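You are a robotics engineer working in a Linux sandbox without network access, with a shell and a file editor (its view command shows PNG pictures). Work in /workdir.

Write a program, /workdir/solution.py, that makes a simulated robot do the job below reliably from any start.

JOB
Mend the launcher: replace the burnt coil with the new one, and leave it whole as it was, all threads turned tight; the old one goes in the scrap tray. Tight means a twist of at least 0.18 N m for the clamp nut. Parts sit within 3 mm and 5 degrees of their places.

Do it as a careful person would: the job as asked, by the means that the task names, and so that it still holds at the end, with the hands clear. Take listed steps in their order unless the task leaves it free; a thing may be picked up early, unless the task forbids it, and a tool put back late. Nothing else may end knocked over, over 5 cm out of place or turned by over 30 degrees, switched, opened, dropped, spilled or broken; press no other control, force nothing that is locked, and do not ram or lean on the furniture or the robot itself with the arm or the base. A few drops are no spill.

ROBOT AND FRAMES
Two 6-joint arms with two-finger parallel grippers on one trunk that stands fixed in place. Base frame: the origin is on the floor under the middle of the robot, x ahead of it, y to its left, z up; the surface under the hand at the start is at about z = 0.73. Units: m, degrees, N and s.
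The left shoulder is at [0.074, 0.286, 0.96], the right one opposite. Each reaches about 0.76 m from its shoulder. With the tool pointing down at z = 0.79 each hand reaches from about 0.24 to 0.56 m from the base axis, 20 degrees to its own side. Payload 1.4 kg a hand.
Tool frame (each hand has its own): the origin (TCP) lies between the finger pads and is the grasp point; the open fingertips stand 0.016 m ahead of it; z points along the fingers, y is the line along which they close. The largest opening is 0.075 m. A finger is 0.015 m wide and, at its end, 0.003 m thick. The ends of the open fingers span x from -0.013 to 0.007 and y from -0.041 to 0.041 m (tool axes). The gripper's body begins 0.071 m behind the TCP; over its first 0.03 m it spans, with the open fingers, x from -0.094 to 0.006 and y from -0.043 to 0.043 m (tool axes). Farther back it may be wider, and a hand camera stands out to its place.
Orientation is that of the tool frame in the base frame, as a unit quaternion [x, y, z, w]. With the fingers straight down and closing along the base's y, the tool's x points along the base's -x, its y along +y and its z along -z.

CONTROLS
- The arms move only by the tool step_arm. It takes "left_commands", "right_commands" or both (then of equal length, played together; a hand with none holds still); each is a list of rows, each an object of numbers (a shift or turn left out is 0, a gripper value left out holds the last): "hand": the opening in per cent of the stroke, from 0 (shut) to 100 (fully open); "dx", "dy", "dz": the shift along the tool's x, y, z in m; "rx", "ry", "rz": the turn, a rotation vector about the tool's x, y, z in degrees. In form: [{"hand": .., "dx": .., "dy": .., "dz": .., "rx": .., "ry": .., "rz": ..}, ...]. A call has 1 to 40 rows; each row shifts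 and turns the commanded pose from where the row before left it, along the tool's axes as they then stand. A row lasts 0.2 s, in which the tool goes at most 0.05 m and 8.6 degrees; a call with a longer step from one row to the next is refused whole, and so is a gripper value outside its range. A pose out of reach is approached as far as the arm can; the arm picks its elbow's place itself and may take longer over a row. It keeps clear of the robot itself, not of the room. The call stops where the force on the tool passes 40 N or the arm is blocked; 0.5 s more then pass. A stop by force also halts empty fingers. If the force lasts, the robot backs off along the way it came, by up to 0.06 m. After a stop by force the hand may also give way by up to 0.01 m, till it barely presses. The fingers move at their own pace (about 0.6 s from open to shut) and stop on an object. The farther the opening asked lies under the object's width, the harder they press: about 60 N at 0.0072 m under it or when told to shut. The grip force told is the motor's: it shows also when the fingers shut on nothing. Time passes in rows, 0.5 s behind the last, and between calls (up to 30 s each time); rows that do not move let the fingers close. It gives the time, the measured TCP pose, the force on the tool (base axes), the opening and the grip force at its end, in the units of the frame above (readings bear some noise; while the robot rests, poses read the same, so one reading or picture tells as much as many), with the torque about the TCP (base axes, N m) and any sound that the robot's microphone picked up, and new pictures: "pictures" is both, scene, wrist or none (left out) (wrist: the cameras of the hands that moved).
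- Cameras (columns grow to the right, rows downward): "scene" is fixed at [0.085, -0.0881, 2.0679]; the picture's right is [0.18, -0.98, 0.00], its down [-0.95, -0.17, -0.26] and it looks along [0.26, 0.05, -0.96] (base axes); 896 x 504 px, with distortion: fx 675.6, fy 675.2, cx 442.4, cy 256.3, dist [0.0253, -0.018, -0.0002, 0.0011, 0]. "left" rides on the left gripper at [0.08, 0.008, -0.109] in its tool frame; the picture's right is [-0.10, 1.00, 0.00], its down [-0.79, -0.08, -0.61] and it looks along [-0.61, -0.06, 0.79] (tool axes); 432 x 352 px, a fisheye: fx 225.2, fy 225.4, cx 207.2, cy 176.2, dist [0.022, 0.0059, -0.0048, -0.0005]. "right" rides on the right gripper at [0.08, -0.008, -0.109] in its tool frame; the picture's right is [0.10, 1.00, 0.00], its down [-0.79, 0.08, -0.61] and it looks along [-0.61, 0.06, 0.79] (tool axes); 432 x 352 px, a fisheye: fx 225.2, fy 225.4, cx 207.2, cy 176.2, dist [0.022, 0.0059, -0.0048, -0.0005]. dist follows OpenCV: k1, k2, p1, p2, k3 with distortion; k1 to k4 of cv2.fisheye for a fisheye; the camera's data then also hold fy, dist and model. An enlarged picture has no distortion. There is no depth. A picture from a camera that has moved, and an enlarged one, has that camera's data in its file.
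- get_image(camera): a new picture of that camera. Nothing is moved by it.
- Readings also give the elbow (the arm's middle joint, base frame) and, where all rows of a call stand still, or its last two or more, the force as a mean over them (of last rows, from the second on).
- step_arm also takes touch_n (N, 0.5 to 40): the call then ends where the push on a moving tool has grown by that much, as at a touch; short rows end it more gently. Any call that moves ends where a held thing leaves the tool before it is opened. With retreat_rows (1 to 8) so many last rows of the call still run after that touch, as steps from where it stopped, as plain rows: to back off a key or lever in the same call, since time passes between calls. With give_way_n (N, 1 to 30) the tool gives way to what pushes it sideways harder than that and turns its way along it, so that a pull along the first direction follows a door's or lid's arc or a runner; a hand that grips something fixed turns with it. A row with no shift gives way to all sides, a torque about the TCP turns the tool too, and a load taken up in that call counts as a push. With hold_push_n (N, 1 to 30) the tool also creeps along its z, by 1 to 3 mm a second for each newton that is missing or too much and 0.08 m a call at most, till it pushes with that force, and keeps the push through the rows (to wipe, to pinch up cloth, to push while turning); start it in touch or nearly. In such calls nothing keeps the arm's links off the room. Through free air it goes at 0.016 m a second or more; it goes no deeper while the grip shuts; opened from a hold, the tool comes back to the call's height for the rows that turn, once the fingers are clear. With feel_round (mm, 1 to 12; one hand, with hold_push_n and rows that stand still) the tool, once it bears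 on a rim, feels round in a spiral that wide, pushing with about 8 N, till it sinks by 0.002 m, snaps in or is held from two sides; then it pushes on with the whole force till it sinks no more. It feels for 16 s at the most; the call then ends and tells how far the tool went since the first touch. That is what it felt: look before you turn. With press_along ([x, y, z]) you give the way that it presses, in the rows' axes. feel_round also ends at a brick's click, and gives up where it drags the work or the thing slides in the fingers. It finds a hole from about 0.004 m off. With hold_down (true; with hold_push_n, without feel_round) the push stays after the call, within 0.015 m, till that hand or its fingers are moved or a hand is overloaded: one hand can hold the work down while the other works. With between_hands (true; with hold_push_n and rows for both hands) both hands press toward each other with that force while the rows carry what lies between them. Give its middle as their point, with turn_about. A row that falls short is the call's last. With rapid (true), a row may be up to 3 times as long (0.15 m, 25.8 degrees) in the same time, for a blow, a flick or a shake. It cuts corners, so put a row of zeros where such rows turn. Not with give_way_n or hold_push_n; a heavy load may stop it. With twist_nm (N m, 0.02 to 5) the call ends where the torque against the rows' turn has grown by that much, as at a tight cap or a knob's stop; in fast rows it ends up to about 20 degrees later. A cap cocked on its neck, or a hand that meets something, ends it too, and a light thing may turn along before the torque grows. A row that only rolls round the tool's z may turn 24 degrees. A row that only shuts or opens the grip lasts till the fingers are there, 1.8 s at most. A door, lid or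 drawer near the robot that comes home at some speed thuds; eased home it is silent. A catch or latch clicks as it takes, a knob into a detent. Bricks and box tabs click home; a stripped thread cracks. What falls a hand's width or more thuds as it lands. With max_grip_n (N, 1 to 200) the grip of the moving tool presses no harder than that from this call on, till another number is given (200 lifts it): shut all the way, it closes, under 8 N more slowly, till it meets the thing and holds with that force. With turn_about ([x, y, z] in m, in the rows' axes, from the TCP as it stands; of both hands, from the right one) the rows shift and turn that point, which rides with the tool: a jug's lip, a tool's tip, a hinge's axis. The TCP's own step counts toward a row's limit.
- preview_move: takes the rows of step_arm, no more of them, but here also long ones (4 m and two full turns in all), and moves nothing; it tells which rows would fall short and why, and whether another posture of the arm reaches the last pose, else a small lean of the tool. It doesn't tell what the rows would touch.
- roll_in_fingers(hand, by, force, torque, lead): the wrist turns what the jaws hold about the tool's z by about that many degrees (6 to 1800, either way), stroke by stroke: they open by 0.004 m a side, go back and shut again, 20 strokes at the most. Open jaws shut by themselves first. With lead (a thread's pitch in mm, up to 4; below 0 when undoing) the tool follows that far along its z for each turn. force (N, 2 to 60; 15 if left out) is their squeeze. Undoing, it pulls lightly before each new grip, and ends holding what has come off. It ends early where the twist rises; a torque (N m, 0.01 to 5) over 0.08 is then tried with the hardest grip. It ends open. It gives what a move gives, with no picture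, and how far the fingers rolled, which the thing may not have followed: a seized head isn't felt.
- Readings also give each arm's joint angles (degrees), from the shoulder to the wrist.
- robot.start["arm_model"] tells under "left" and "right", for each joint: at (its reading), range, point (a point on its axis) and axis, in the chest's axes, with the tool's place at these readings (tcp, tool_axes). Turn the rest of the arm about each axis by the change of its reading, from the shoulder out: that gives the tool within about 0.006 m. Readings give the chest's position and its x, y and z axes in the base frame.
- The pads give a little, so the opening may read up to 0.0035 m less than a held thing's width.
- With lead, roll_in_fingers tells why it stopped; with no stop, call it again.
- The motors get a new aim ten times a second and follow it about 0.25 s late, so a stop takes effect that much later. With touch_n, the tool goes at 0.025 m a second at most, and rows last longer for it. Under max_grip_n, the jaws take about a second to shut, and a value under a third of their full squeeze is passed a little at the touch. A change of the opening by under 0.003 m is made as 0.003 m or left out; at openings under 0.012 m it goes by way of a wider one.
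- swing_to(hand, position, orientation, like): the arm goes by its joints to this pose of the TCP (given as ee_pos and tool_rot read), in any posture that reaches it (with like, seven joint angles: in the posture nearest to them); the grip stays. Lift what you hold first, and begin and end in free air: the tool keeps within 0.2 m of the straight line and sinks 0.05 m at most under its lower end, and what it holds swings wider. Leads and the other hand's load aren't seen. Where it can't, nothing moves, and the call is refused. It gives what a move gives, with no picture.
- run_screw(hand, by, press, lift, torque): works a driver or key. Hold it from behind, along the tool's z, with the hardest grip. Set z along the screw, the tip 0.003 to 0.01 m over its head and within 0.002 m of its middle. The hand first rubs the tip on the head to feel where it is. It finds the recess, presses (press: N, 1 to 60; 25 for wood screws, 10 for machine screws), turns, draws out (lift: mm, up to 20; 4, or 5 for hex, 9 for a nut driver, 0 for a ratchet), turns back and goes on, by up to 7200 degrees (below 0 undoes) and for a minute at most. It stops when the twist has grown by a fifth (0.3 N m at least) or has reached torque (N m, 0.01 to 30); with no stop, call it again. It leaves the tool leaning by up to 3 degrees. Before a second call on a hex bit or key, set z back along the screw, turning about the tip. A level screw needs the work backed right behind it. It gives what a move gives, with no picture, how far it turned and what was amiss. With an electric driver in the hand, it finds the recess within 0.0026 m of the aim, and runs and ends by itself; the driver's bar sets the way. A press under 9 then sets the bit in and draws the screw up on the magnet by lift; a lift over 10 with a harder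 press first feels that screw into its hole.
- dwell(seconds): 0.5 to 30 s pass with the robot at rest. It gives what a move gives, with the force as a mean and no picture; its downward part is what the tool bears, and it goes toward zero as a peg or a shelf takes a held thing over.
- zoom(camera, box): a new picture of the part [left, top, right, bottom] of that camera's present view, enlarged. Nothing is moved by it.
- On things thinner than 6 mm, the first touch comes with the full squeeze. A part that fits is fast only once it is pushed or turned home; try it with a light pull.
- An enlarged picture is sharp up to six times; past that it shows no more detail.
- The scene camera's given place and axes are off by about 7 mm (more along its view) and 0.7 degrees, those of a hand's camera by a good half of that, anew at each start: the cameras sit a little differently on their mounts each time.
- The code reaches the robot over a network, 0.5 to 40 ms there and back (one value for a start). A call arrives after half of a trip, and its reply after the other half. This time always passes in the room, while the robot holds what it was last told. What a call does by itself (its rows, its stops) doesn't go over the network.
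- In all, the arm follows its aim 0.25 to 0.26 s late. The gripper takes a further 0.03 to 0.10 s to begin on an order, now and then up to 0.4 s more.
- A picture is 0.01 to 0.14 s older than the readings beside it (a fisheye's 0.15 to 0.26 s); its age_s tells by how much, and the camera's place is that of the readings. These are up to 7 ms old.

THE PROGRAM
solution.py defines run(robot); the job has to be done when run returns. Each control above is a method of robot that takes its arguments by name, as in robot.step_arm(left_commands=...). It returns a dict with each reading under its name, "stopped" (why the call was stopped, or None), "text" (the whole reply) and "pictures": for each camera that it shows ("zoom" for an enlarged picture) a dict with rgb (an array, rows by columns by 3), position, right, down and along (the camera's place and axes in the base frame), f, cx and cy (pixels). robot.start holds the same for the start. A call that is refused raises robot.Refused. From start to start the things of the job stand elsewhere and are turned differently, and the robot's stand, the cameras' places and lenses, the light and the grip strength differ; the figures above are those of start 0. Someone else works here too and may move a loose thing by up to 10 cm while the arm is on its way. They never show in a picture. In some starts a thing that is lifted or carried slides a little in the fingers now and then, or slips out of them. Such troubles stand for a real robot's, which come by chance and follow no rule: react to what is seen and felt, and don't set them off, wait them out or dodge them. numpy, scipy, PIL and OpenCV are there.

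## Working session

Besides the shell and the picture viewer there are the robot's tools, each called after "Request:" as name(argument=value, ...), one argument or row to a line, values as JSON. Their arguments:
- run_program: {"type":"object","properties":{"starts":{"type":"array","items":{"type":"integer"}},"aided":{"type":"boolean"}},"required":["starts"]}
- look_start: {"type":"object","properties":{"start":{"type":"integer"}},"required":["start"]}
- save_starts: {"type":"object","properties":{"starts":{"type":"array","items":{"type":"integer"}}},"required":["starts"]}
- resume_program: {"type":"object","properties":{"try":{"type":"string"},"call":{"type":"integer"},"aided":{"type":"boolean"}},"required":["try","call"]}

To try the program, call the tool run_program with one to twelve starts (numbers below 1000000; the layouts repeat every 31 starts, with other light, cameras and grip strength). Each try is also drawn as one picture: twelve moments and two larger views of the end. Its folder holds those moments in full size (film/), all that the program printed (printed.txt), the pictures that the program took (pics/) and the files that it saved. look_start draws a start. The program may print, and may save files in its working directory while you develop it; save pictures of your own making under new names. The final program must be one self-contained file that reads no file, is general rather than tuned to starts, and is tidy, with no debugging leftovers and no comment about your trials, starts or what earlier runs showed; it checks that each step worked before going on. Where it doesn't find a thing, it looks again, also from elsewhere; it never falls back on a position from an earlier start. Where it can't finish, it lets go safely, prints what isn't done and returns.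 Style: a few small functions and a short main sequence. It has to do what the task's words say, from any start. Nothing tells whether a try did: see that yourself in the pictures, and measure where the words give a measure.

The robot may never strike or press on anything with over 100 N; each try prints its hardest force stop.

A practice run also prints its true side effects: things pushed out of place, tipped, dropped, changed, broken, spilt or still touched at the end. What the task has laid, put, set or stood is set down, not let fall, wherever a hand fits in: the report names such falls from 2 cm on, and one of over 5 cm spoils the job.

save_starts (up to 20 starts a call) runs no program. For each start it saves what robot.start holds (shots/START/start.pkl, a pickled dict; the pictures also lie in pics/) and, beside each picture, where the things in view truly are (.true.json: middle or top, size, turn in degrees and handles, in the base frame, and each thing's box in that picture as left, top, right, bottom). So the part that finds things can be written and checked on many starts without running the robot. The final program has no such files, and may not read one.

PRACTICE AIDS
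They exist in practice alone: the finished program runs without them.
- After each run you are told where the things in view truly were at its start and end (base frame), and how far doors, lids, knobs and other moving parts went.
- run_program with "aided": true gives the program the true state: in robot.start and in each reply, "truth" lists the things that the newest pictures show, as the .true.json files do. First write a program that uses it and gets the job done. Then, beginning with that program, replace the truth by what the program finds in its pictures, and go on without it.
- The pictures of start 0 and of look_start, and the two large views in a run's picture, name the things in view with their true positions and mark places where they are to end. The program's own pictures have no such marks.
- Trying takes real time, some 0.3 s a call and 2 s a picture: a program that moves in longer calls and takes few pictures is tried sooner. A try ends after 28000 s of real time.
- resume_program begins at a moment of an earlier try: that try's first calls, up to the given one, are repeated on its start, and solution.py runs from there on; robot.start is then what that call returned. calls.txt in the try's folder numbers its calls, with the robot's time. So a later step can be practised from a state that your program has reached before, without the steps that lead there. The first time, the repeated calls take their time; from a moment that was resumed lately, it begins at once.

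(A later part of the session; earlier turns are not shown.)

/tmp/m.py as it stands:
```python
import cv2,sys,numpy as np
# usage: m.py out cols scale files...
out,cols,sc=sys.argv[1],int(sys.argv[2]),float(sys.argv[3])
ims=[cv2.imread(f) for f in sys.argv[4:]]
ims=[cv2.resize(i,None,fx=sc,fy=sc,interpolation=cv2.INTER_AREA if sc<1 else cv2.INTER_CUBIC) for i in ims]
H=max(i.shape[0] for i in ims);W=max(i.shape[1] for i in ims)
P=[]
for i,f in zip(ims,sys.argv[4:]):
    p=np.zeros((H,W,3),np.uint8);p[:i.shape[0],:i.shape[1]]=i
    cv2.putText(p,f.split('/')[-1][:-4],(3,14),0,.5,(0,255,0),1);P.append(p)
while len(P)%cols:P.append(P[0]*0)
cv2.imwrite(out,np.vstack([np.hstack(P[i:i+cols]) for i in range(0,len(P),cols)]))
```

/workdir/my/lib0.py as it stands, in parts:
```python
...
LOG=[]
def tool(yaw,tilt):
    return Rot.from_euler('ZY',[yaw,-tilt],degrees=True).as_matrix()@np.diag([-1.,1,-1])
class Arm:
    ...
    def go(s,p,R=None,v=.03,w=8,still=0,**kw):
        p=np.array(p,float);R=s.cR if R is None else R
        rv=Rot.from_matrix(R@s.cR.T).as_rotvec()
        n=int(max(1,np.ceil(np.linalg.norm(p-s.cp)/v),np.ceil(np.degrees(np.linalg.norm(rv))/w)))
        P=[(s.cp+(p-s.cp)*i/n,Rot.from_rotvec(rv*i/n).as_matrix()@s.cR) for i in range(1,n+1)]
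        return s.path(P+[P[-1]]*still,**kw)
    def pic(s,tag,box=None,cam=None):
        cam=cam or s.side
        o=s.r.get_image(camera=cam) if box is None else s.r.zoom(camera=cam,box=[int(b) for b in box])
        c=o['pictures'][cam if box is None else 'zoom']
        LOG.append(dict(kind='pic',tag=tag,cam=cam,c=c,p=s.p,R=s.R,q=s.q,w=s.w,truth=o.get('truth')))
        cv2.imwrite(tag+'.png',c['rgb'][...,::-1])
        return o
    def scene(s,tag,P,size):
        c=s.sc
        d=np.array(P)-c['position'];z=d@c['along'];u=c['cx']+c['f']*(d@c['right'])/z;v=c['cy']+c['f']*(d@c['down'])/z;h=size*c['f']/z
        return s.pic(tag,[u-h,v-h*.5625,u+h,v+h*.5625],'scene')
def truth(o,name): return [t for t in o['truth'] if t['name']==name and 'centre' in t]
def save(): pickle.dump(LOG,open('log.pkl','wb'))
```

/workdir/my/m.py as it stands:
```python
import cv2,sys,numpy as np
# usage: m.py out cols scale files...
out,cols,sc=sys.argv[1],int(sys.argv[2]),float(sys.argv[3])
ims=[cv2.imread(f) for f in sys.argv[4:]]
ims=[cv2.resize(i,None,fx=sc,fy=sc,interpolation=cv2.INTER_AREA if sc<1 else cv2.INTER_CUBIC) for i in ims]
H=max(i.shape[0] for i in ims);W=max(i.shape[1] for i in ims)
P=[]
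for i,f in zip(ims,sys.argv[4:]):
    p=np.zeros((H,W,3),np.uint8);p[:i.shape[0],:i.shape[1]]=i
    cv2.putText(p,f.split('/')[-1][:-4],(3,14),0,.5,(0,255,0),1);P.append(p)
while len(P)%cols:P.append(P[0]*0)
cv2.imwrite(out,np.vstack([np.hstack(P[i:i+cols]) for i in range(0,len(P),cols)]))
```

```bash
cd /workdir/runs/004_start6; head -70 printed.txt | cut -c1-330 | sed -e 's/ m=.*//' ; python3 /workdir/my/m.py /workdir/my/a.jpg 3 1.3 h0.png h0z.png h0z1.png h0z2.png h1.png h1z.png;  python3 /workdir/my/m.py /workdir/my/b.jpg 2 1 s_mid.png s1.png
```

```text
above t=2.2 p=[ 0.461  -0.1699  0.9028] err=[-3.   0.1  0.8] rerr=[ 0.3  0.3 -0.2] f=[-3.8 -1.9  0.3]
t: 2.2
left_ee_pos: [0.2694, 0.041, 0.9878]
left_tool_rot: [0.003, 1.0, -0.003, -0.001]
left_contact_force: [0.6, 0.4, 0.3]
left_moment: [-0.01, 0.0, 0.03]
left_gripper_width: 0.0751
left_grasp_force: 0.1
left_joint angles: [45.5, 20.0, 0.0, 79.2, 80.5, 89.6, 45.1]
left_elbow: [0.1369, 0.221, 1.2079]
right_ee_pos: [0.461, -0.1699, 0.9028]
right_tool_rot: [-0.083, 0.973, 0.021, 0.213]
right_contact_force: [-3.8, -1.9, 0.3]
right_moment: [-0.01, 0.03, 0.01]
right_gripper_width: 0.0751
right_grasp_force: 0.1
right_joint angles: [18.5, 21.8, 0.0, 97.1, 36.7, 93.4, 7.9]
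right_elbow: [0.172, -0.263, 1.2049]
right joints allow a turn about the tool's z of: [110.0, -130.0]
chest position: [0.0002, 0.0002, 0.9599]
chest axes: [[1.0, 0.0, 0.0], [0.0, 1.0, 0.0], [0.0, 0.0, 1.0]]
still t=2.9 p=[ 0.461  -0.1699  0.9028] err=[-3.   0.1  0.8] rerr=[ 0.3  0.3 -0.2] f=[-3.5 -0.4 -0.2]
still t=3.6 p=[ 0.461  -0.1699  0.9028] err=[-3.   0.1  0.8] rerr=[ 0.3  0.3 -0.2] f=[-2.3 -1.  -0.7]
still t=4.4 p=[ 0.4611 -0.1698  0.9029] err=[-2.9  0.2  0.9] rerr=[ 0.3  0.3 -0.2] f=[-2.5 -1.3 -0.8]
taken dict_keys(['stopped', 'text', 'taken', 'truth', 'pictures'])
1.75 times; it has an f, cx and cy of its own {'position': array([ 0.3458, -0.1982,  0.9685]), 'right': array([-0.2573,  0.9656, -0.0366]), 'down': array([0.4389, 0.1505, 0.8858]), 'along': array([ 0.8609,  0.2119, -0.4626]), 'f': 395.0, 'cx': 195.3, 'cy': 216.2, 'age_s': 0.233} (432, 432, 3)
0.45 times; it has an f, cx and cy of its own {'position': array([ 0.3458, -0.1982,  0.9685]), 'right': array([-0.2573,  0.9656, -0.0366]), 'down': array([0.4389, 0.1505, 0.8858]), 'along': array([ 0.8609,  0.2119, -0.4626]), 'f': 100.7, 'cx': 215.8, 'cy': 215.8, 'age_s': 0.23} (432, 432, 3)
1.83 times; it has an f, cx and cy of its own {'position': array([ 0.3458, -0.1982,  0.9685]), 'right': array([-0.2573,  0.9656, -0.0366]), 'down': array([0.4389, 0.1505, 0.8858]), 'along': array([ 0.8609,  0.2119, -0.4626]), 'f': 411.8, 'cx': 195.4, 'cy': 208.0, 'age_s': 0.217} (432, 432, 3)
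ax0 1 t=5.2 p=[ 0.463  -0.1695  0.9019] err=[-3.   0.5 -0.1] rerr=[ 0.3  0.3 -0.2] f=[-2.7 -1.7  0.2]
ax0 1 t=5.9 p=[ 0.4656 -0.1692  0.9024] err=[-2.4  0.8  0.4] rerr=[ 0.3  0.1 -0.2] f=[-2.9 -1.  -0.4]
ax0 1 t=6.6 p=[ 0.4694 -0.1682  0.9023] err=[-0.6  1.8  0.3] rerr=[ 0.3 -0.  -0.2] f=[-2.2 -0.4 -0.4]
ax0 1 t=7.3 p=[ 0.4719 -0.1692  0.9021] err=[-0.1  0.8  0.1] rerr=[ 0.2 -0.2 -0.1] f=[-3.5 -0.8 -0.7]
ax0 1 t=8.0 p=[ 0.4742 -0.1698  0.9013] err=[ 0.2  0.2 -0.7] rerr=[ 0.2 -0.2 -0.1] f=[-2.3 -1.7  0.2]
ax0 1 t=8.7 p=[ 0.4757 -0.1693  0.9008] err=[-0.3  0.7 -1.2] rerr=[ 0.2 -0.3 -0.1] f=[-3.1 -1.5 -0.1]
ax0 -1 t=9.4 p=[ 0.475  -0.1688  0.9012] err=[ 1.   1.2 -0.8] rerr=[ 0.2 -0.2 -0.1] f=[-0.6 -0.8 -0.8]
ax0 -1 t=10.1 p=[ 0.4743 -0.1685  0.9007] err=[ 2.3  1.5 -1.3] rerr=[ 0.1 -0.   0. ] f=[ 3.5  1.4 -1. ]
ax0 -1 t=10.8 p=[ 0.4714 -0.1689  0.9006] err=[ 1.4  1.1 -1.4] rerr=[0.1 0.1 0. ] f=[ 1.5  1.  -0.8]
ax0 -1 t=11.6 p=[ 0.468  -0.1694  0.9004] err=[ 0.   0.6 -1.6] rerr=[0.1 0.3 0.1] f=[4.8 0.9 0.8]
ax0 -1 t=12.3 p=[ 0.4659 -0.1697  0.8996] err=[-0.1  0.3 -2.4] rerr=[-0.1  0.5  0.2] f=[2.6 1.3 0.2]
ax0 -1 t=13.0 p=[ 0.4633 -0.1697  0.8997] err=[-0.7  0.3 -2.3] rerr=[-0.1  0.5  0.3] f=[2.3 0.7 0.6]
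ax0 -1 t=13.7 p=[ 0.4617 -0.17    0.8993] err=[-0.3  0.  -2.7] rerr=[-0.1  0.5  0.3] f=[4.4 0.4 0.5]
ax0 -1 t=14.4 p=[ 0.4601 -0.1705  0.9005] err=[ 0.1 -0.5 -1.5] rerr=[-0.1  0.5  0.3] f=[3.6 0.5 0.2]
ax0 1 t=15.1 p=[ 0.4605 -0.1703  0.9004] err=[-1.5 -0.3 -1.6] rerr=[-0.1  0.5  0.3] f=[-1.6 -0.9 -0.6]
ax0 1 t=15.8 p=[ 0.4625 -0.1699  0.9018] err=[-1.5  0.1 -0.2] rerr=[0.1 0.2 0.2] f=[-2.8 -0.7 -0.9]
ax1 1 t=16.5 p=[ 0.4634 -0.167   0.9022] err=[-0.6  1.   0.2] rerr=[0.  0.1 0.4] f=[-3.  -0.7 -0.2]
ax1 1 t=17.2 p=[ 0.4636 -0.1656  0.9017] err=[-0.4  0.4 -0.3] rerr=[0.  0.1 0.4] f=[-3.6 -2.1  0.4]
ax1 1 t=17.9 p=[ 0.4642 -0.1632  0.9022] err=[0.2 0.8 0.2] rerr=[ 0.1 -0.1  0.4] f=[-2.7 -1.1 -0.4]
ax1 1 t=18.7 p=[ 0.4653 -0.1615  0.9031] err=[1.3 0.5 1.1] rerr=[ 0.1 -0.2  0.4] f=[-2.6 -1.  -0.7]
ax1 1 t=19.4 p=[ 0.4645 -0.1595  0.9037] err=[0.5 0.5 1.7] rerr=[ 0.1 -0.2  0.4] f=[-1.6 -0.2 -0.9]
ax1 1 t=20.1 p=[ 0.464  -0.1576  0.9034] err=[0.  0.4 1.4] rerr=[ 0.1 -0.2  0.4] f=[-1.3 -1.2 -0.9]
ax1 -1 t=20.8 p=[ 0.464  -0.1585  0.9033] err=[0.  1.5 1.3] rerr=[ 0.1 -0.1  0.2] f=[0.5 0.4 1.5]
ax1 -1 t=21.5 p=[ 0.4628 -0.1607  0.9015] err=[-1.2  1.3 -0.5] rerr=[ 0.   0.2 -0. ] f=[1.5 0.9 0.2]
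ax1 -1 t=22.2 p=[ 0.4639 -0.1639  0.9017] err=[-0.1  0.1 -0.3] rerr=[-0.1  0.2 -0.1] f=[1.8 1.  0.1]
ax1 -1 t=22.9 p=[ 0.4639 -0.1656  0.9015] err=[-0.1  0.4 -0.5] rerr=[-0.2  0.3 -0.3] f=[3.3 0.8 0.5]
ax1 -1 t=23.6 p=[ 0.4637 -0.168   0.901 ] err=[-0.3  0.  -1. ] rerr=[-0.3  0.4 -0.3] f=[2.9 1.  0.7]
ax1 -1 t=24.3 p=[ 0.4636 -0.1698  0.9008] err=[-0.4  0.2 -1.2] rerr=[-0.3  0.4 -0.3] f=[ 2.7  0.6 -0.6]
ax1 -1 t=25.1 p=[ 0.4635 -0.1712  0.9001] err=[-0.5  0.8 -1.9] rerr=[-0.3  0.4 -0.3] f=[3.6 1.2 0. ]
ax1 -1 t=25.8 p=[ 0.4631 -0.1741  0.9004] err=[-0.9 -0.1 -1.6] rerr=[-0.2  0.4 -0.2] f=[2.4 0.9 0.7]
ax1 1 t=26.5 p=[ 0.463  -0.1727  0.9002] err=[-1.  -0.7 -1.8] rerr=[-0.3  0.4 -0.2] f=[-0.7 -0.1 -0.9]
ax1 1 t=27.2 p=[ 0.464  -0.1707  0.9018] err=[ 0.  -0.7 -0.2] rerr=[-0.2  0.2  0.1] f=[-2.5 -1.   0.5]
ax2 1 t=27.9 p=[ 0.4649 -0.1704  0.9031] err=[ 0.9 -0.4 -0.9] rerr=[-0.3 -0.1  0.2] f=[-0.5 -1.1 -1.7]
ax2 1 t=28.6 p=[ 0.4645 -0.1706  0.9034] err=[ 0.5 -0.6 -2.6] rerr=[-0.1  0.1  0.1] f=[ 0.  -0.1 -0.7]
ax2 1 t=29.3 p=[ 0.4638 -0.1709  0.9058] err=[-0.2 -0.9 -2.2] rerr=[-0.1  0.1  0.1] f=[ 0.3 -1.2 -1.6]
ax2 1 t=30.0 p=[ 0.4635 -0.1703  0.9066] err=[-0.5 -0.3 -3.4] rerr=[-0.1  0.1  0.1] f=[ 0.7  0.7 -2.1]
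ax2 1 t=30.7 p=[ 0.4636 -0.1698  0.9091] err=[-0.4  0.2 -2.9] rerr=[-0.1 -0.1  0.2] f=[ 0.5 -0.4 -1.5]
ax2 1 t=31.4 p=[ 0.4642 -0.1699  0.9123] err=[ 0.2  0.1 -1.7] rerr=[-0.1 -0.1  0.1] f=[-0.2 -0.3 -2. ]
ax2 -1 t=32.1 p=[ 0.4644 -0.1704  0.9118] err=[ 0.4 -0.4 -0.2] rerr=[-0.2  0.1  0.1] f=[0.7 0.4 1.3]
ax2 -1 t=32.9 p=[ 0.4642 -0.1703  0.9112] err=[ 0.2 -0.3  1.2] rerr=[-0.2  0.1  0.1] f=[ 1.2 -0.3  0.6]
ax2 -1 t=33.6 p=[ 0.4639 -0.17    0.9093] err=[-0.1  0.   1.3] rerr=[-0.2  0.1  0.1] f=[-0.2  0.6  1.2]
ax2 -1 t=34.3 p=[ 0.4638 -0.1699  0.9077] err=[-0.2  0.1  1.7] rerr=[-0.2  0.1  0.2] f=[ 0.4 -0.3  1.7]
```

View /workdir/my/a.jpg

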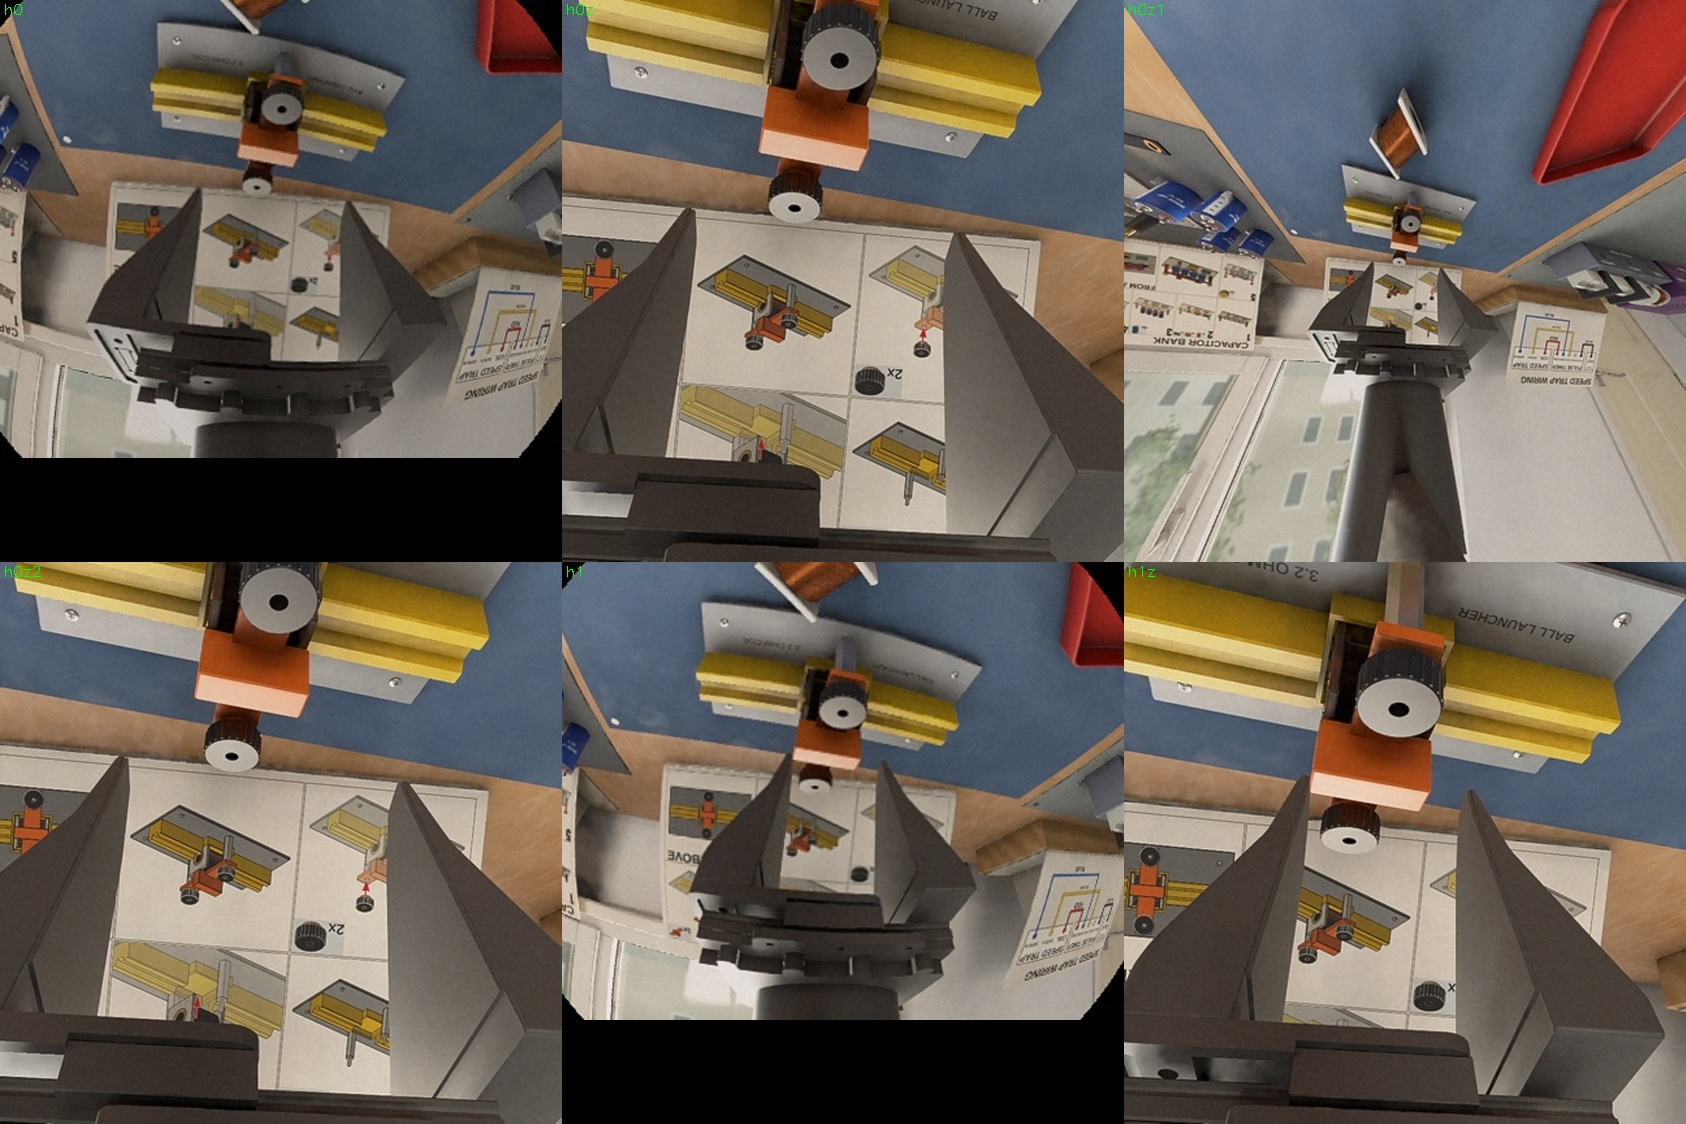

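View /workdir/my/b.jpg

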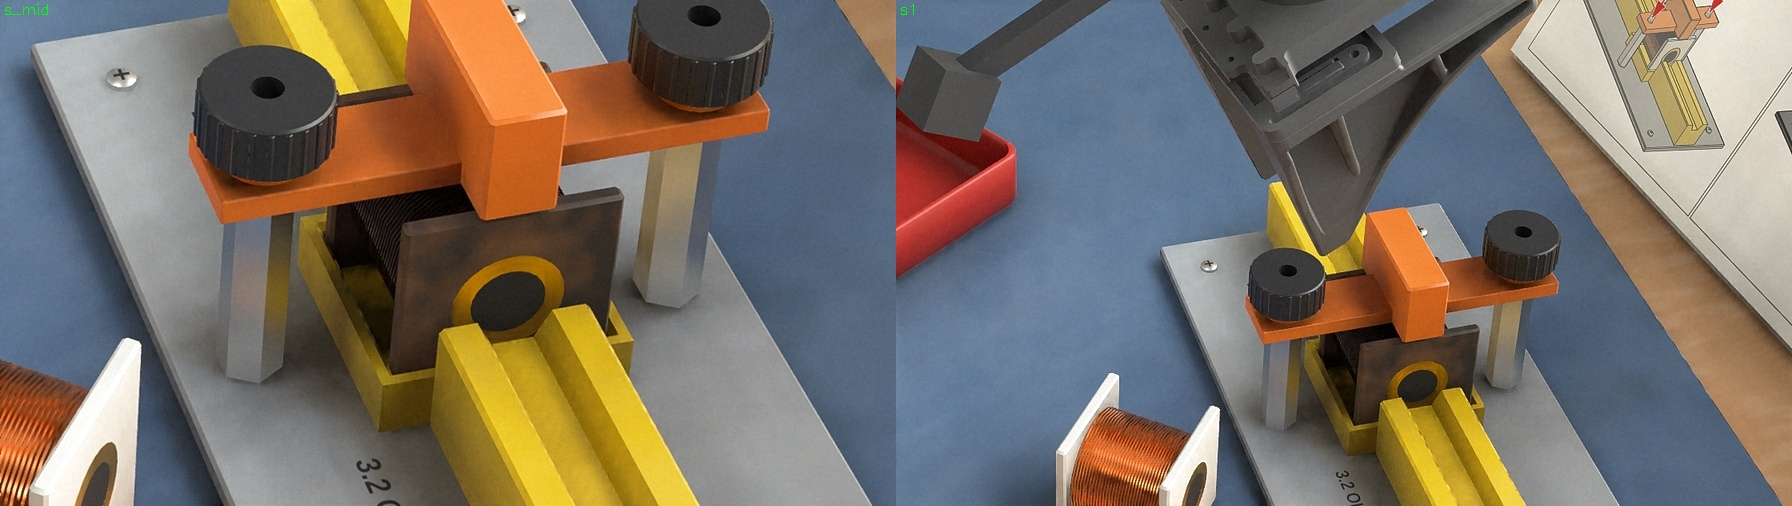

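```bash
cd /workdir
cat > /tmp/a.py <<'E'
import cv2,numpy as np
im=cv2.imread('runs/004_start6/h1z.png')
a=cv2.resize(im[60:240,110:290],None,fx=5,fy=5,interpolation=cv2.INTER_NEAREST)
b=cv2.imread('runs/004_start6/s_all.png');b=np.vstack([b,np.zeros((900-506,896,3),np.uint8)])
cv2.imwrite('my/a.png',np.hstack([a,b]))
E
python3 /tmp/a.py
```

```text
(no output)
```

View /workdir/my/a.png

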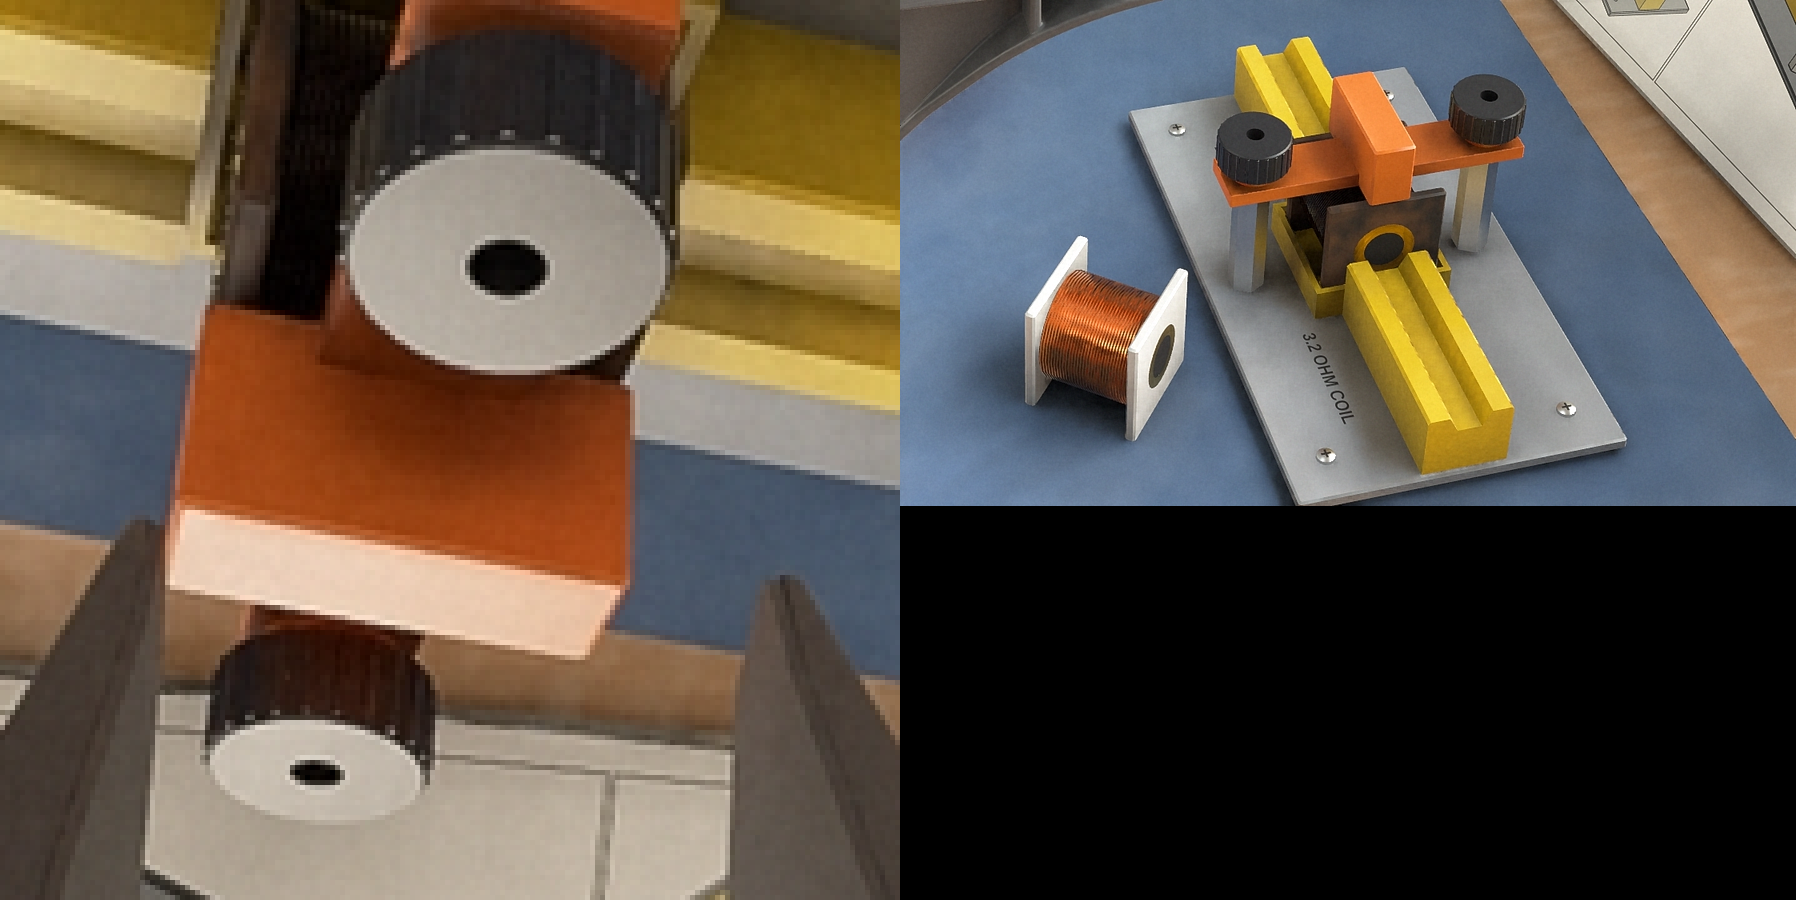

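```bash
cd /workdir; cat >> my/lib0.py <<'E'
def fish_px(c,d):
    d=np.atleast_2d(d);r=np.hypot(d[:,0],d[:,1]);th=np.arctan2(r,d[:,2]);k=c['dist']
    td=th*(1+k[0]*th**2+k[1]*th**4+k[2]*th**6+k[3]*th**8)
    return np.c_[c['cx']+c['f']*td*d[:,0]/r,c['cy']+c['fy']*td*d[:,1]/r]
def hzoom(a,tag,P,half):
    c=a.r.start['pictures'][a.side];R0=Rot.from_quat(a.r.start[a.side+'_tool_rot']).as_matrix()
    Rc=a.R@R0.T@np.c_[c['right'],c['down'],c['along']];pc=a.p+a.R@R0.T@(c['position']-a.r.start[a.side+'_ee_pos'])
    d=Rc.T@(np.array(P)-pc);u,v=fish_px(c,d)[0];h=225*np.arctan(half/np.linalg.norm(d))
    box=[max(0,u-h),max(0,v-h),min(432,u+h),min(352,v+h)]
    o=a.pic(tag,box);LOG[-1]['box']=[int(b) for b in box];return o
E
cat my/lib0.py > solution.py; cat >> solution.py <<'E'
def run(robot):
    a=Arm(robot,'right');a.sc=robot.start['pictures']['scene']
    b=Arm(robot,'left')
    L=np.array(truth(robot.start,'launcher base')[0]['centre']);L[2]=.732
    C=np.array(truth(robot.start,'new coil')[0]['centre'])
    LOG.append(dict(kind='start',L=L,start=robot.start))
    try:
        b.go([.3,.3,.96],tool(0,0))
        b.pic('lf',[125,100,290,265])
        a.pic('rf',[125,100,290,265])
        a.pic('rw',[20,0,400,300])
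        a.scene('s_all',L+[0,0,.03],.17);a.scene('s_mid',L+[0,0,.05],.1);a.scene('s_coil',C,.08)
        az=np.degrees(np.arctan2(L[1]+.3,L[0]-.06))
        for i,(yaw,tilt,d) in enumerate([(0,0,[-.1,0,.15]),(0,25,[0,0,.13]),(az-70,25,[0,0,.13]),(az+70,25,[0,0,.13]),(az+30,25,[.046,0,.115]),(az-30,25,[-.046,0,.115])]):
            a.go(L+d,tool(yaw,tilt),still=1)
            hzoom(a,f'h{i}w',L+[0,0,.03],.13);hzoom(a,f'h{i}n',L+[0,0,.07],.07)
            a.scene(f's{i}',L+[0,0,.09],.2)
    finally: save()
E
```

```text
(no output)
```

Request:
run_program(
  starts=[5,8,13,17],
  aided=true,
)

```text
start 5: the program ran to its end; ended at 19 s after 31 calls; force stops 0; side effects: none; picture: runs/005_start5/film.png
truly, at the start (base frame, m): new coil middle [0.407, -0.228, 0.755], turned -103.0 degrees; clamp bridge middle [0.56, -0.22, 0.802], turned -90.0 degrees; clamp nut middle [0.514, -0.22, 0.804], turned -90.0 degrees; clamp nut middle [0.606, -0.22, 0.804], turned -90.0 degrees; burnt coil middle [0.56, -0.22, 0.765], turned -90.0 degrees; scrap tray top [0.513, 0.073, 0.736], turned -123.0 degrees; blue plug middle [0.342, 0.199, 0.738], turned 179.0 degrees; yellow plug middle [0.301, 0.217, 0.738], turned 1.0 degrees; red plug middle [0.385, 0.214, 0.738], turned 179.0 degrees; scrap tray middle [0.513, 0.073, 0.746], turned -123.0 degrees; launcher base middle [0.56, -0.22, 0.768], turned -90.0 degrees; black plug middle [0.43, 0.359, 0.738], turned 1.0 degrees
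truly, at the end (base frame, m): new coil middle [0.407, -0.228, 0.755], turned -103.0 degrees; clamp bridge middle [0.56, -0.22, 0.802], turned -90.0 degrees; clamp nut middle [0.514, -0.22, 0.804], turned -90.0 degrees; clamp nut middle [0.606, -0.22, 0.804], turned -90.0 degrees; burnt coil middle [0.56, -0.22, 0.765], turned -90.0 degrees; scrap tray top [0.513, 0.073, 0.736], turned -123.0 degrees; launcher base middle [0.56, -0.22, 0.768], turned -90.0 degrees; yellow plug middle [0.301, 0.217, 0.738], turned 1.0 degrees; blue plug middle [0.342, 0.199, 0.738], turned 179.0 degrees; red plug middle [0.385, 0.214, 0.738], turned 179.0 degrees; black plug middle [0.43, 0.359, 0.738], turned 1.0 degrees; leaflet middle [0.801, -0.095, 0.863], turned -85.0 degrees; scrap tray middle [0.513, 0.073, 0.746], turned -123.0 degrees; can capacitor middle [0.612, -0.553, 0.767], turned -120.0 degrees; can capacitor middle [0.698, -0.557, 0.767], turned -50.0 degrees; can capacitor middle [0.612, -0.629, 0.767], turned -65.0 degrees
 t=2.6 p=[0.3001 0.3009 0.9601] err=[0.1 0.9 0.1] rerr=[ 0.3 -0.   0. ] f=[-1.9  0.6 -1.2] m=[-0.01 -0.01  0.02] w=0.0749 g=0.1 None
 t=5.1 p=[ 0.4608 -0.2195  0.8822] err=[0.8 0.5 0.2] rerr=[0.2 0.1 0.2] f=[-5.  -0.4 -0.2] m=[ 0.   -0.01  0.02] w=0.0749 g=0.0 None
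 t=6.8 p=[ 0.5601 -0.2178  0.8635] err=[0.1 2.2 1.5] rerr=[ 0.3  0.2 -0.2] f=[-2.5 -0.6  0. ] m=[ 0.02 -0.01 -0.02] w=0.0749 g=0.0 None
 t=9.3 p=[ 0.5605 -0.2192  0.8633] err=[0.5 0.8 1.3] rerr=[ 0.1 -0.3  0.3] f=[-3.8 -1.7 -1.1] m=[0.02 0.02 0.05] w=0.0749 g=0.0 None
 t=13.9 p=[ 0.5597 -0.2208  0.8626] err=[-0.3 -0.8  0.6] rerr=[-0.2 -0.4 -0.3] f=[-4.9  0.2 -0.8] m=[-0.06 -0.03 -0.05] w=0.0749 g=0.0 None
 t=16.0 p=[ 0.6056 -0.2196  0.8479] err=[-0.4  0.4  0.9] rerr=[0.3 0.1 0.2] f=[2.5 0.7 0.8] m=[0.01 0.   0.03] w=0.0749 g=0.1 None
 t=18.5 p=[ 0.5148 -0.2197  0.846 ] err=[ 0.8  0.3 -1. ] rerr=[ 0.  -0.3  0.3] f=[ 3.8  0.9 -0.2] m=[ 0.03 -0.03  0.  ] w=0.0749 g=0.0 None

start 8: the program ran to its end; ended at 16 s after 31 calls; force stops 0; side effects: none; picture: runs/005_start8/film.png
truly, at the start (base frame, m): new coil middle [0.396, 0.19, 0.755], turned -25.0 degrees; clamp bridge middle [0.51, -0.07, 0.802], turned -90.0 degrees; clamp nut middle [0.464, -0.07, 0.804], turned -90.0 degrees; clamp nut middle [0.556, -0.07, 0.804], turned -90.0 degrees; burnt coil middle [0.51, -0.07, 0.765], turned -90.0 degrees; scrap tray top [0.301, 0.056, 0.736], turned -117.0 degrees; scrap tray middle [0.301, 0.056, 0.746], turned -117.0 degrees; launcher base middle [0.51, -0.07, 0.768], turned -90.0 degrees; blue plug middle [0.292, 0.349, 0.738], turned 179.0 degrees; red plug middle [0.335, 0.364, 0.738], turned 179.0 degrees; yellow plug middle [0.251, 0.367, 0.738], turned 1.0 degrees; can capacitor middle [0.562, -0.403, 0.767], turned -120.0 degrees
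truly, at the end (base frame, m): new coil middle [0.396, 0.19, 0.755], turned -25.0 degrees; clamp bridge middle [0.51, -0.07, 0.802], turned -90.0 degrees; clamp nut middle [0.464, -0.07, 0.804], turned -90.0 degrees; clamp nut middle [0.556, -0.07, 0.804], turned -90.0 degrees; burnt coil middle [0.51, -0.07, 0.765], turned -90.0 degrees; scrap tray top [0.301, 0.056, 0.736], turned -117.0 degrees; launcher base middle [0.51, -0.07, 0.768], turned -90.0 degrees; blue plug middle [0.292, 0.349, 0.738], turned 179.0 degrees; red plug middle [0.335, 0.364, 0.738], turned 179.0 degrees; scrap tray middle [0.301, 0.056, 0.746], turned -117.0 degrees; yellow plug middle [0.251, 0.367, 0.738], turned 1.0 degrees; leaflet middle [0.77, 0.017, 0.863], turned -100.0 degrees; black plug middle [0.38, 0.509, 0.738], turned 1.0 degrees; can capacitor middle [0.562, -0.403, 0.767], turned -120.0 degrees; can capacitor middle [0.648, -0.407, 0.767], turned -50.0 degrees; can capacitor middle [0.562, -0.479, 0.767], turned -65.0 degrees
 t=1.9 p=[0.3003 0.3004 0.9594] err=[ 0.3  0.4 -0.6] rerr=[0.3 0.3 0.3] f=[ 2.2 -0.2  0.3] m=[0.02 0.01 0.03] w=0.0752 g=0.1 None
 t=3.8 p=[ 0.4107 -0.0699  0.8825] err=[0.7 0.1 0.5] rerr=[ 0.3 -0.5  0.2] f=[-3.6 -1.7 -0.4] m=[ 0.05  0.   -0.02] w=0.0752 g=0.0 None
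 t=5.4 p=[ 0.5087 -0.0694  0.8627] err=[-1.3  0.6  0.7] rerr=[0.2 0.3 0. ] f=[-2.1 -1.2  0. ] m=[-0.01  0.03 -0.02] w=0.0752 g=0.0 None
 t=7.4 p=[ 0.5104 -0.0706  0.8638] err=[ 0.4 -0.6  1.8] rerr=[ 0.3 -0.3  0.5] f=[-4.  -2.6 -0.8] m=[0.03 0.01 0.02] w=0.0752 g=0.0 None
 t=11.8 p=[ 0.5102 -0.0707  0.862 ] err=[ 0.2 -0.7  0. ] rerr=[ 0.1 -0.2 -0.3] f=[-4.1 -0.1 -0.4] m=[ 0.   -0.02  0.01] w=0.0752 g=0.0 None
 t=13.8 p=[ 0.5546 -0.07    0.8478] err=[-1.4  0.   0.8] rerr=[ 0.3 -0.   0.4] f=[-5.5 -0.8 -1. ] m=[-0.02  0.03 -0.01] w=0.0752 g=0.1 None
 t=16.2 p=[ 0.4638 -0.0703  0.8452] err=[-0.2 -0.3 -1.8] rerr=[-0.1  0.2  0.4] f=[ 1.4  1.  -0.5] m=[-0.02  0.    0.02] w=0.0752 g=0.0 None

start 13: the program ran to its end; ended at 17 s after 31 calls; force stops 0; side effects: none; picture: runs/005_start13/film.png
truly, at the start (base frame, m): new coil middle [0.322, 0.008, 0.755], turned -143.0 degrees; clamp bridge middle [0.46, -0.12, 0.802], turned -90.0 degrees; clamp nut middle [0.414, -0.12, 0.804], turned -90.0 degrees; clamp nut middle [0.506, -0.12, 0.804], turned -90.0 degrees; burnt coil middle [0.46, -0.12, 0.765], turned -90.0 degrees; scrap tray top [0.448, 0.12, 0.736], turned -113.0 degrees; scrap tray middle [0.448, 0.12, 0.746], turned -113.0 degrees; launcher base middle [0.46, -0.12, 0.768], turned -90.0 degrees; blue plug middle [0.242, 0.299, 0.738], turned 179.0 degrees; red plug middle [0.285, 0.314, 0.738], turned 179.0 degrees; yellow plug middle [0.201, 0.317, 0.738], turned 1.0 degrees; can capacitor middle [0.512, -0.453, 0.767], turned -120.0 degrees; can capacitor middle [0.512, -0.529, 0.767], turned -65.0 degrees; can capacitor middle [0.598, -0.457, 0.767], turned -50.0 degrees; black plug middle [0.33, 0.459, 0.738], turned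 1.0 degrees; black bus bar middle [0.44, -0.6, 0.745], turned 89.0 degrees
truly, at the end (base frame, m): new coil middle [0.322, 0.008, 0.755], turned -143.0 degrees; clamp bridge middle [0.46, -0.12, 0.802], turned -90.0 degrees; clamp nut middle [0.414, -0.12, 0.804], turned -90.0 degrees; clamp nut middle [0.506, -0.12, 0.804], turned -90.0 degrees; burnt coil middle [0.46, -0.12, 0.765], turned -90.0 degrees; scrap tray top [0.448, 0.12, 0.736], turned -113.0 degrees; launcher base middle [0.46, -0.12, 0.768], turned -90.0 degrees; red plug middle [0.285, 0.314, 0.738], turned 179.0 degrees; blue plug middle [0.242, 0.299, 0.738], turned 179.0 degrees; yellow plug middle [0.201, 0.317, 0.738], turned 1.0 degrees; scrap tray middle [0.448, 0.12, 0.746], turned -113.0 degrees; black plug middle [0.33, 0.459, 0.738], turned 1.0 degrees; leaflet middle [0.73, -0.048, 0.863], turned -89.0 degrees; can capacitor middle [0.512, -0.453, 0.767], turned -120.0 degrees; can capacitor middle [0.598, -0.457, 0.767], turned -50.0 degrees; can capacitor middle [0.512, -0.529, 0.767], turned -65.0 degrees
 t=2.0 p=[0.2991 0.3    0.9614] err=[-0.9  0.   1.4] rerr=[0.5 0.2 0.2] f=[ 3.  -0.6  0.7] m=[0.01 0.01 0.02] w=0.075 g=0.1 None
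 t=4.1 p=[ 0.3596 -0.1191  0.8824] err=[-0.4  0.9  0.4] rerr=[0.2 0.2 0.2] f=[-2.6 -0.7 -0.1] m=[ 0.01  0.03 -0.01] w=0.075 g=0.1 None
 t=5.8 p=[ 0.4591 -0.1188  0.8624] err=[-0.9  1.2  0.4] rerr=[ 0.2  0.3 -0.3] f=[-2.7 -0.5  0.8] m=[ 0.01 -0.01 -0.02] w=0.075 g=0.0 None
 t=7.9 p=[ 0.4603 -0.1191  0.8629] err=[0.3 0.9 0.9] rerr=[0.4 0.2 0.3] f=[-0.6 -0.3  0.4] m=[0.04 0.02 0.03] w=0.075 g=0.0 None
 t=12.4 p=[ 0.4601 -0.12    0.8622] err=[0.1 0.  0.2] rerr=[ 0.  -0.1 -0.3] f=[-3.2 -0.5 -0.7] m=[-0.01  0.01  0.01] w=0.075 g=0.1 None
 t=14.8 p=[ 0.5045 -0.1204  0.8465] err=[-1.5 -0.4 -0.5] rerr=[ 0.1 -0.   0.4] f=[0.2 0.2 1.3] m=[0.01 0.04 0.04] w=0.075 g=0.0 None
 t=17.3 p=[ 0.4153 -0.1192  0.8465] err=[ 1.3  0.8 -0.5] rerr=[0.1 0.1 0.1] f=[ 0.7 -0.1 -0.4] m=[-0.02 -0.02  0.03] w=0.075 g=0.1 None

start 17: the program ran to its end; ended at 18 s after 31 calls; force stops 0; side effects: none; picture: runs/005_start17/film.png
truly, at the start (base frame, m): new coil middle [0.274, -0.075, 0.755], turned 40.0 degrees; clamp bridge middle [0.46, -0.22, 0.802], turned -90.0 degrees; clamp nut middle [0.414, -0.22, 0.804], turned -90.0 degrees; clamp nut middle [0.506, -0.22, 0.804], turned -90.0 degrees; burnt coil middle [0.46, -0.22, 0.765], turned -90.0 degrees; scrap tray top [0.423, 0.02, 0.736], turned -162.0 degrees; scrap tray middle [0.423, 0.02, 0.746], turned -162.0 degrees; launcher base middle [0.46, -0.22, 0.768], turned -90.0 degrees; blue plug middle [0.242, 0.199, 0.738], turned 179.0 degrees; red plug middle [0.285, 0.214, 0.738], turned 179.0 degrees; yellow plug middle [0.201, 0.217, 0.738], turned 1.0 degrees; can capacitor middle [0.512, -0.553, 0.767], turned -120.0 degrees; can capacitor middle [0.512, -0.629, 0.767], turned -65.0 degrees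; can capacitor middle [0.598, -0.557, 0.767], turned -50.0 degrees; black bus bar middle [0.44, -0.7, 0.745], turned 89.0 degrees; black plug middle [0.33, 0.359, 0.738], turned 1.0 degrees
truly, at the end (base frame, m): new coil middle [0.274, -0.075, 0.755], turned 40.0 degrees; clamp bridge middle [0.46, -0.22, 0.802], turned -90.0 degrees; clamp nut middle [0.414, -0.22, 0.804], turned -90.0 degrees; clamp nut middle [0.506, -0.22, 0.804], turned -90.0 degrees; burnt coil middle [0.46, -0.22, 0.765], turned -90.0 degrees; scrap tray top [0.423, 0.02, 0.736], turned -162.0 degrees; launcher base middle [0.46, -0.22, 0.768], turned -90.0 degrees; black plug middle [0.33, 0.359, 0.738], turned 1.0 degrees; red plug middle [0.285, 0.214, 0.738], turned 179.0 degrees; blue plug middle [0.242, 0.199, 0.738], turned 179.0 degrees; yellow plug middle [0.201, 0.217, 0.738], turned 1.0 degrees; scrap tray middle [0.423, 0.02, 0.746], turned -162.0 degrees; leaflet middle [0.73, -0.158, 0.863], turned -75.0 degrees; can capacitor middle [0.512, -0.553, 0.767], turned -120.0 degrees; can capacitor middle [0.598, -0.557, 0.767], turned -50.0 degrees; can capacitor middle [0.512, -0.629, 0.767], turned -65.0 degrees
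 t=2.8 p=[0.298  0.3012 0.9593] err=[-2.   1.2 -0.7] rerr=[0.2 0.1 0.3] f=[ 1.2 -0.9  1.4] m=[-0.01  0.02  0.05] w=0.075 g=0.1 None
 t=4.8 p=[ 0.3609 -0.2178  0.8834] err=[0.9 2.2 1.4] rerr=[0.2 0.1 0.1] f=[-3.  -0.3 -0.1] m=[ 0.02 -0.01  0.01] w=0.075 g=0.0 None
 t=6.4 p=[ 0.4605 -0.2185  0.8643] err=[0.5 1.5 2.3] rerr=[ 0.3  0.  -0.4] f=[0.4 1.  0.9] m=[ 0.02  0.01 -0.02] w=0.075 g=0.1 None
 t=8.8 p=[ 0.4616 -0.2194  0.8636] err=[1.6 0.6 1.6] rerr=[ 0.3 -0.1  0.2] f=[-2.6 -1.9 -0.8] m=[0.04 0.02 0.03] w=0.075 g=0.0 None
 t=13.2 p=[ 0.4606 -0.22    0.8617] err=[ 0.6  0.  -0.3] rerr=[-0.1 -0.1 -0.6] f=[-2.5  1.   0.8] m=[-0.03 -0.01  0.  ] w=0.075 g=0.0 None
 t=15.2 p=[ 0.5056 -0.2209  0.8482] err=[-0.4 -0.9  1.2] rerr=[0.4 0.  0.4] f=[-5.1 -0.4  0.9] m=[0.03 0.03 0.07] w=0.075 g=0.1 None
 t=17.6 p=[ 0.4162 -0.2201  0.8452] err=[ 2.2 -0.1 -1.8] rerr=[ 0.1 -0.1  0.1] f=[ 2.4  0.2 -0.2] m=[0.   0.   0.02] w=0.075 g=0.1 None
```

```bash
cd /workdir
python3 my/m.py my/a.jpg 6 .72 runs/005_start{5,8,13,17}/{rf,rw,h1w,h2w,h4w,h5n}.png; python3 my/m.py my/b.jpg 3 .7 runs/005_start{5,17}/s{1,2,3}.png
```

```text
(no output)
```

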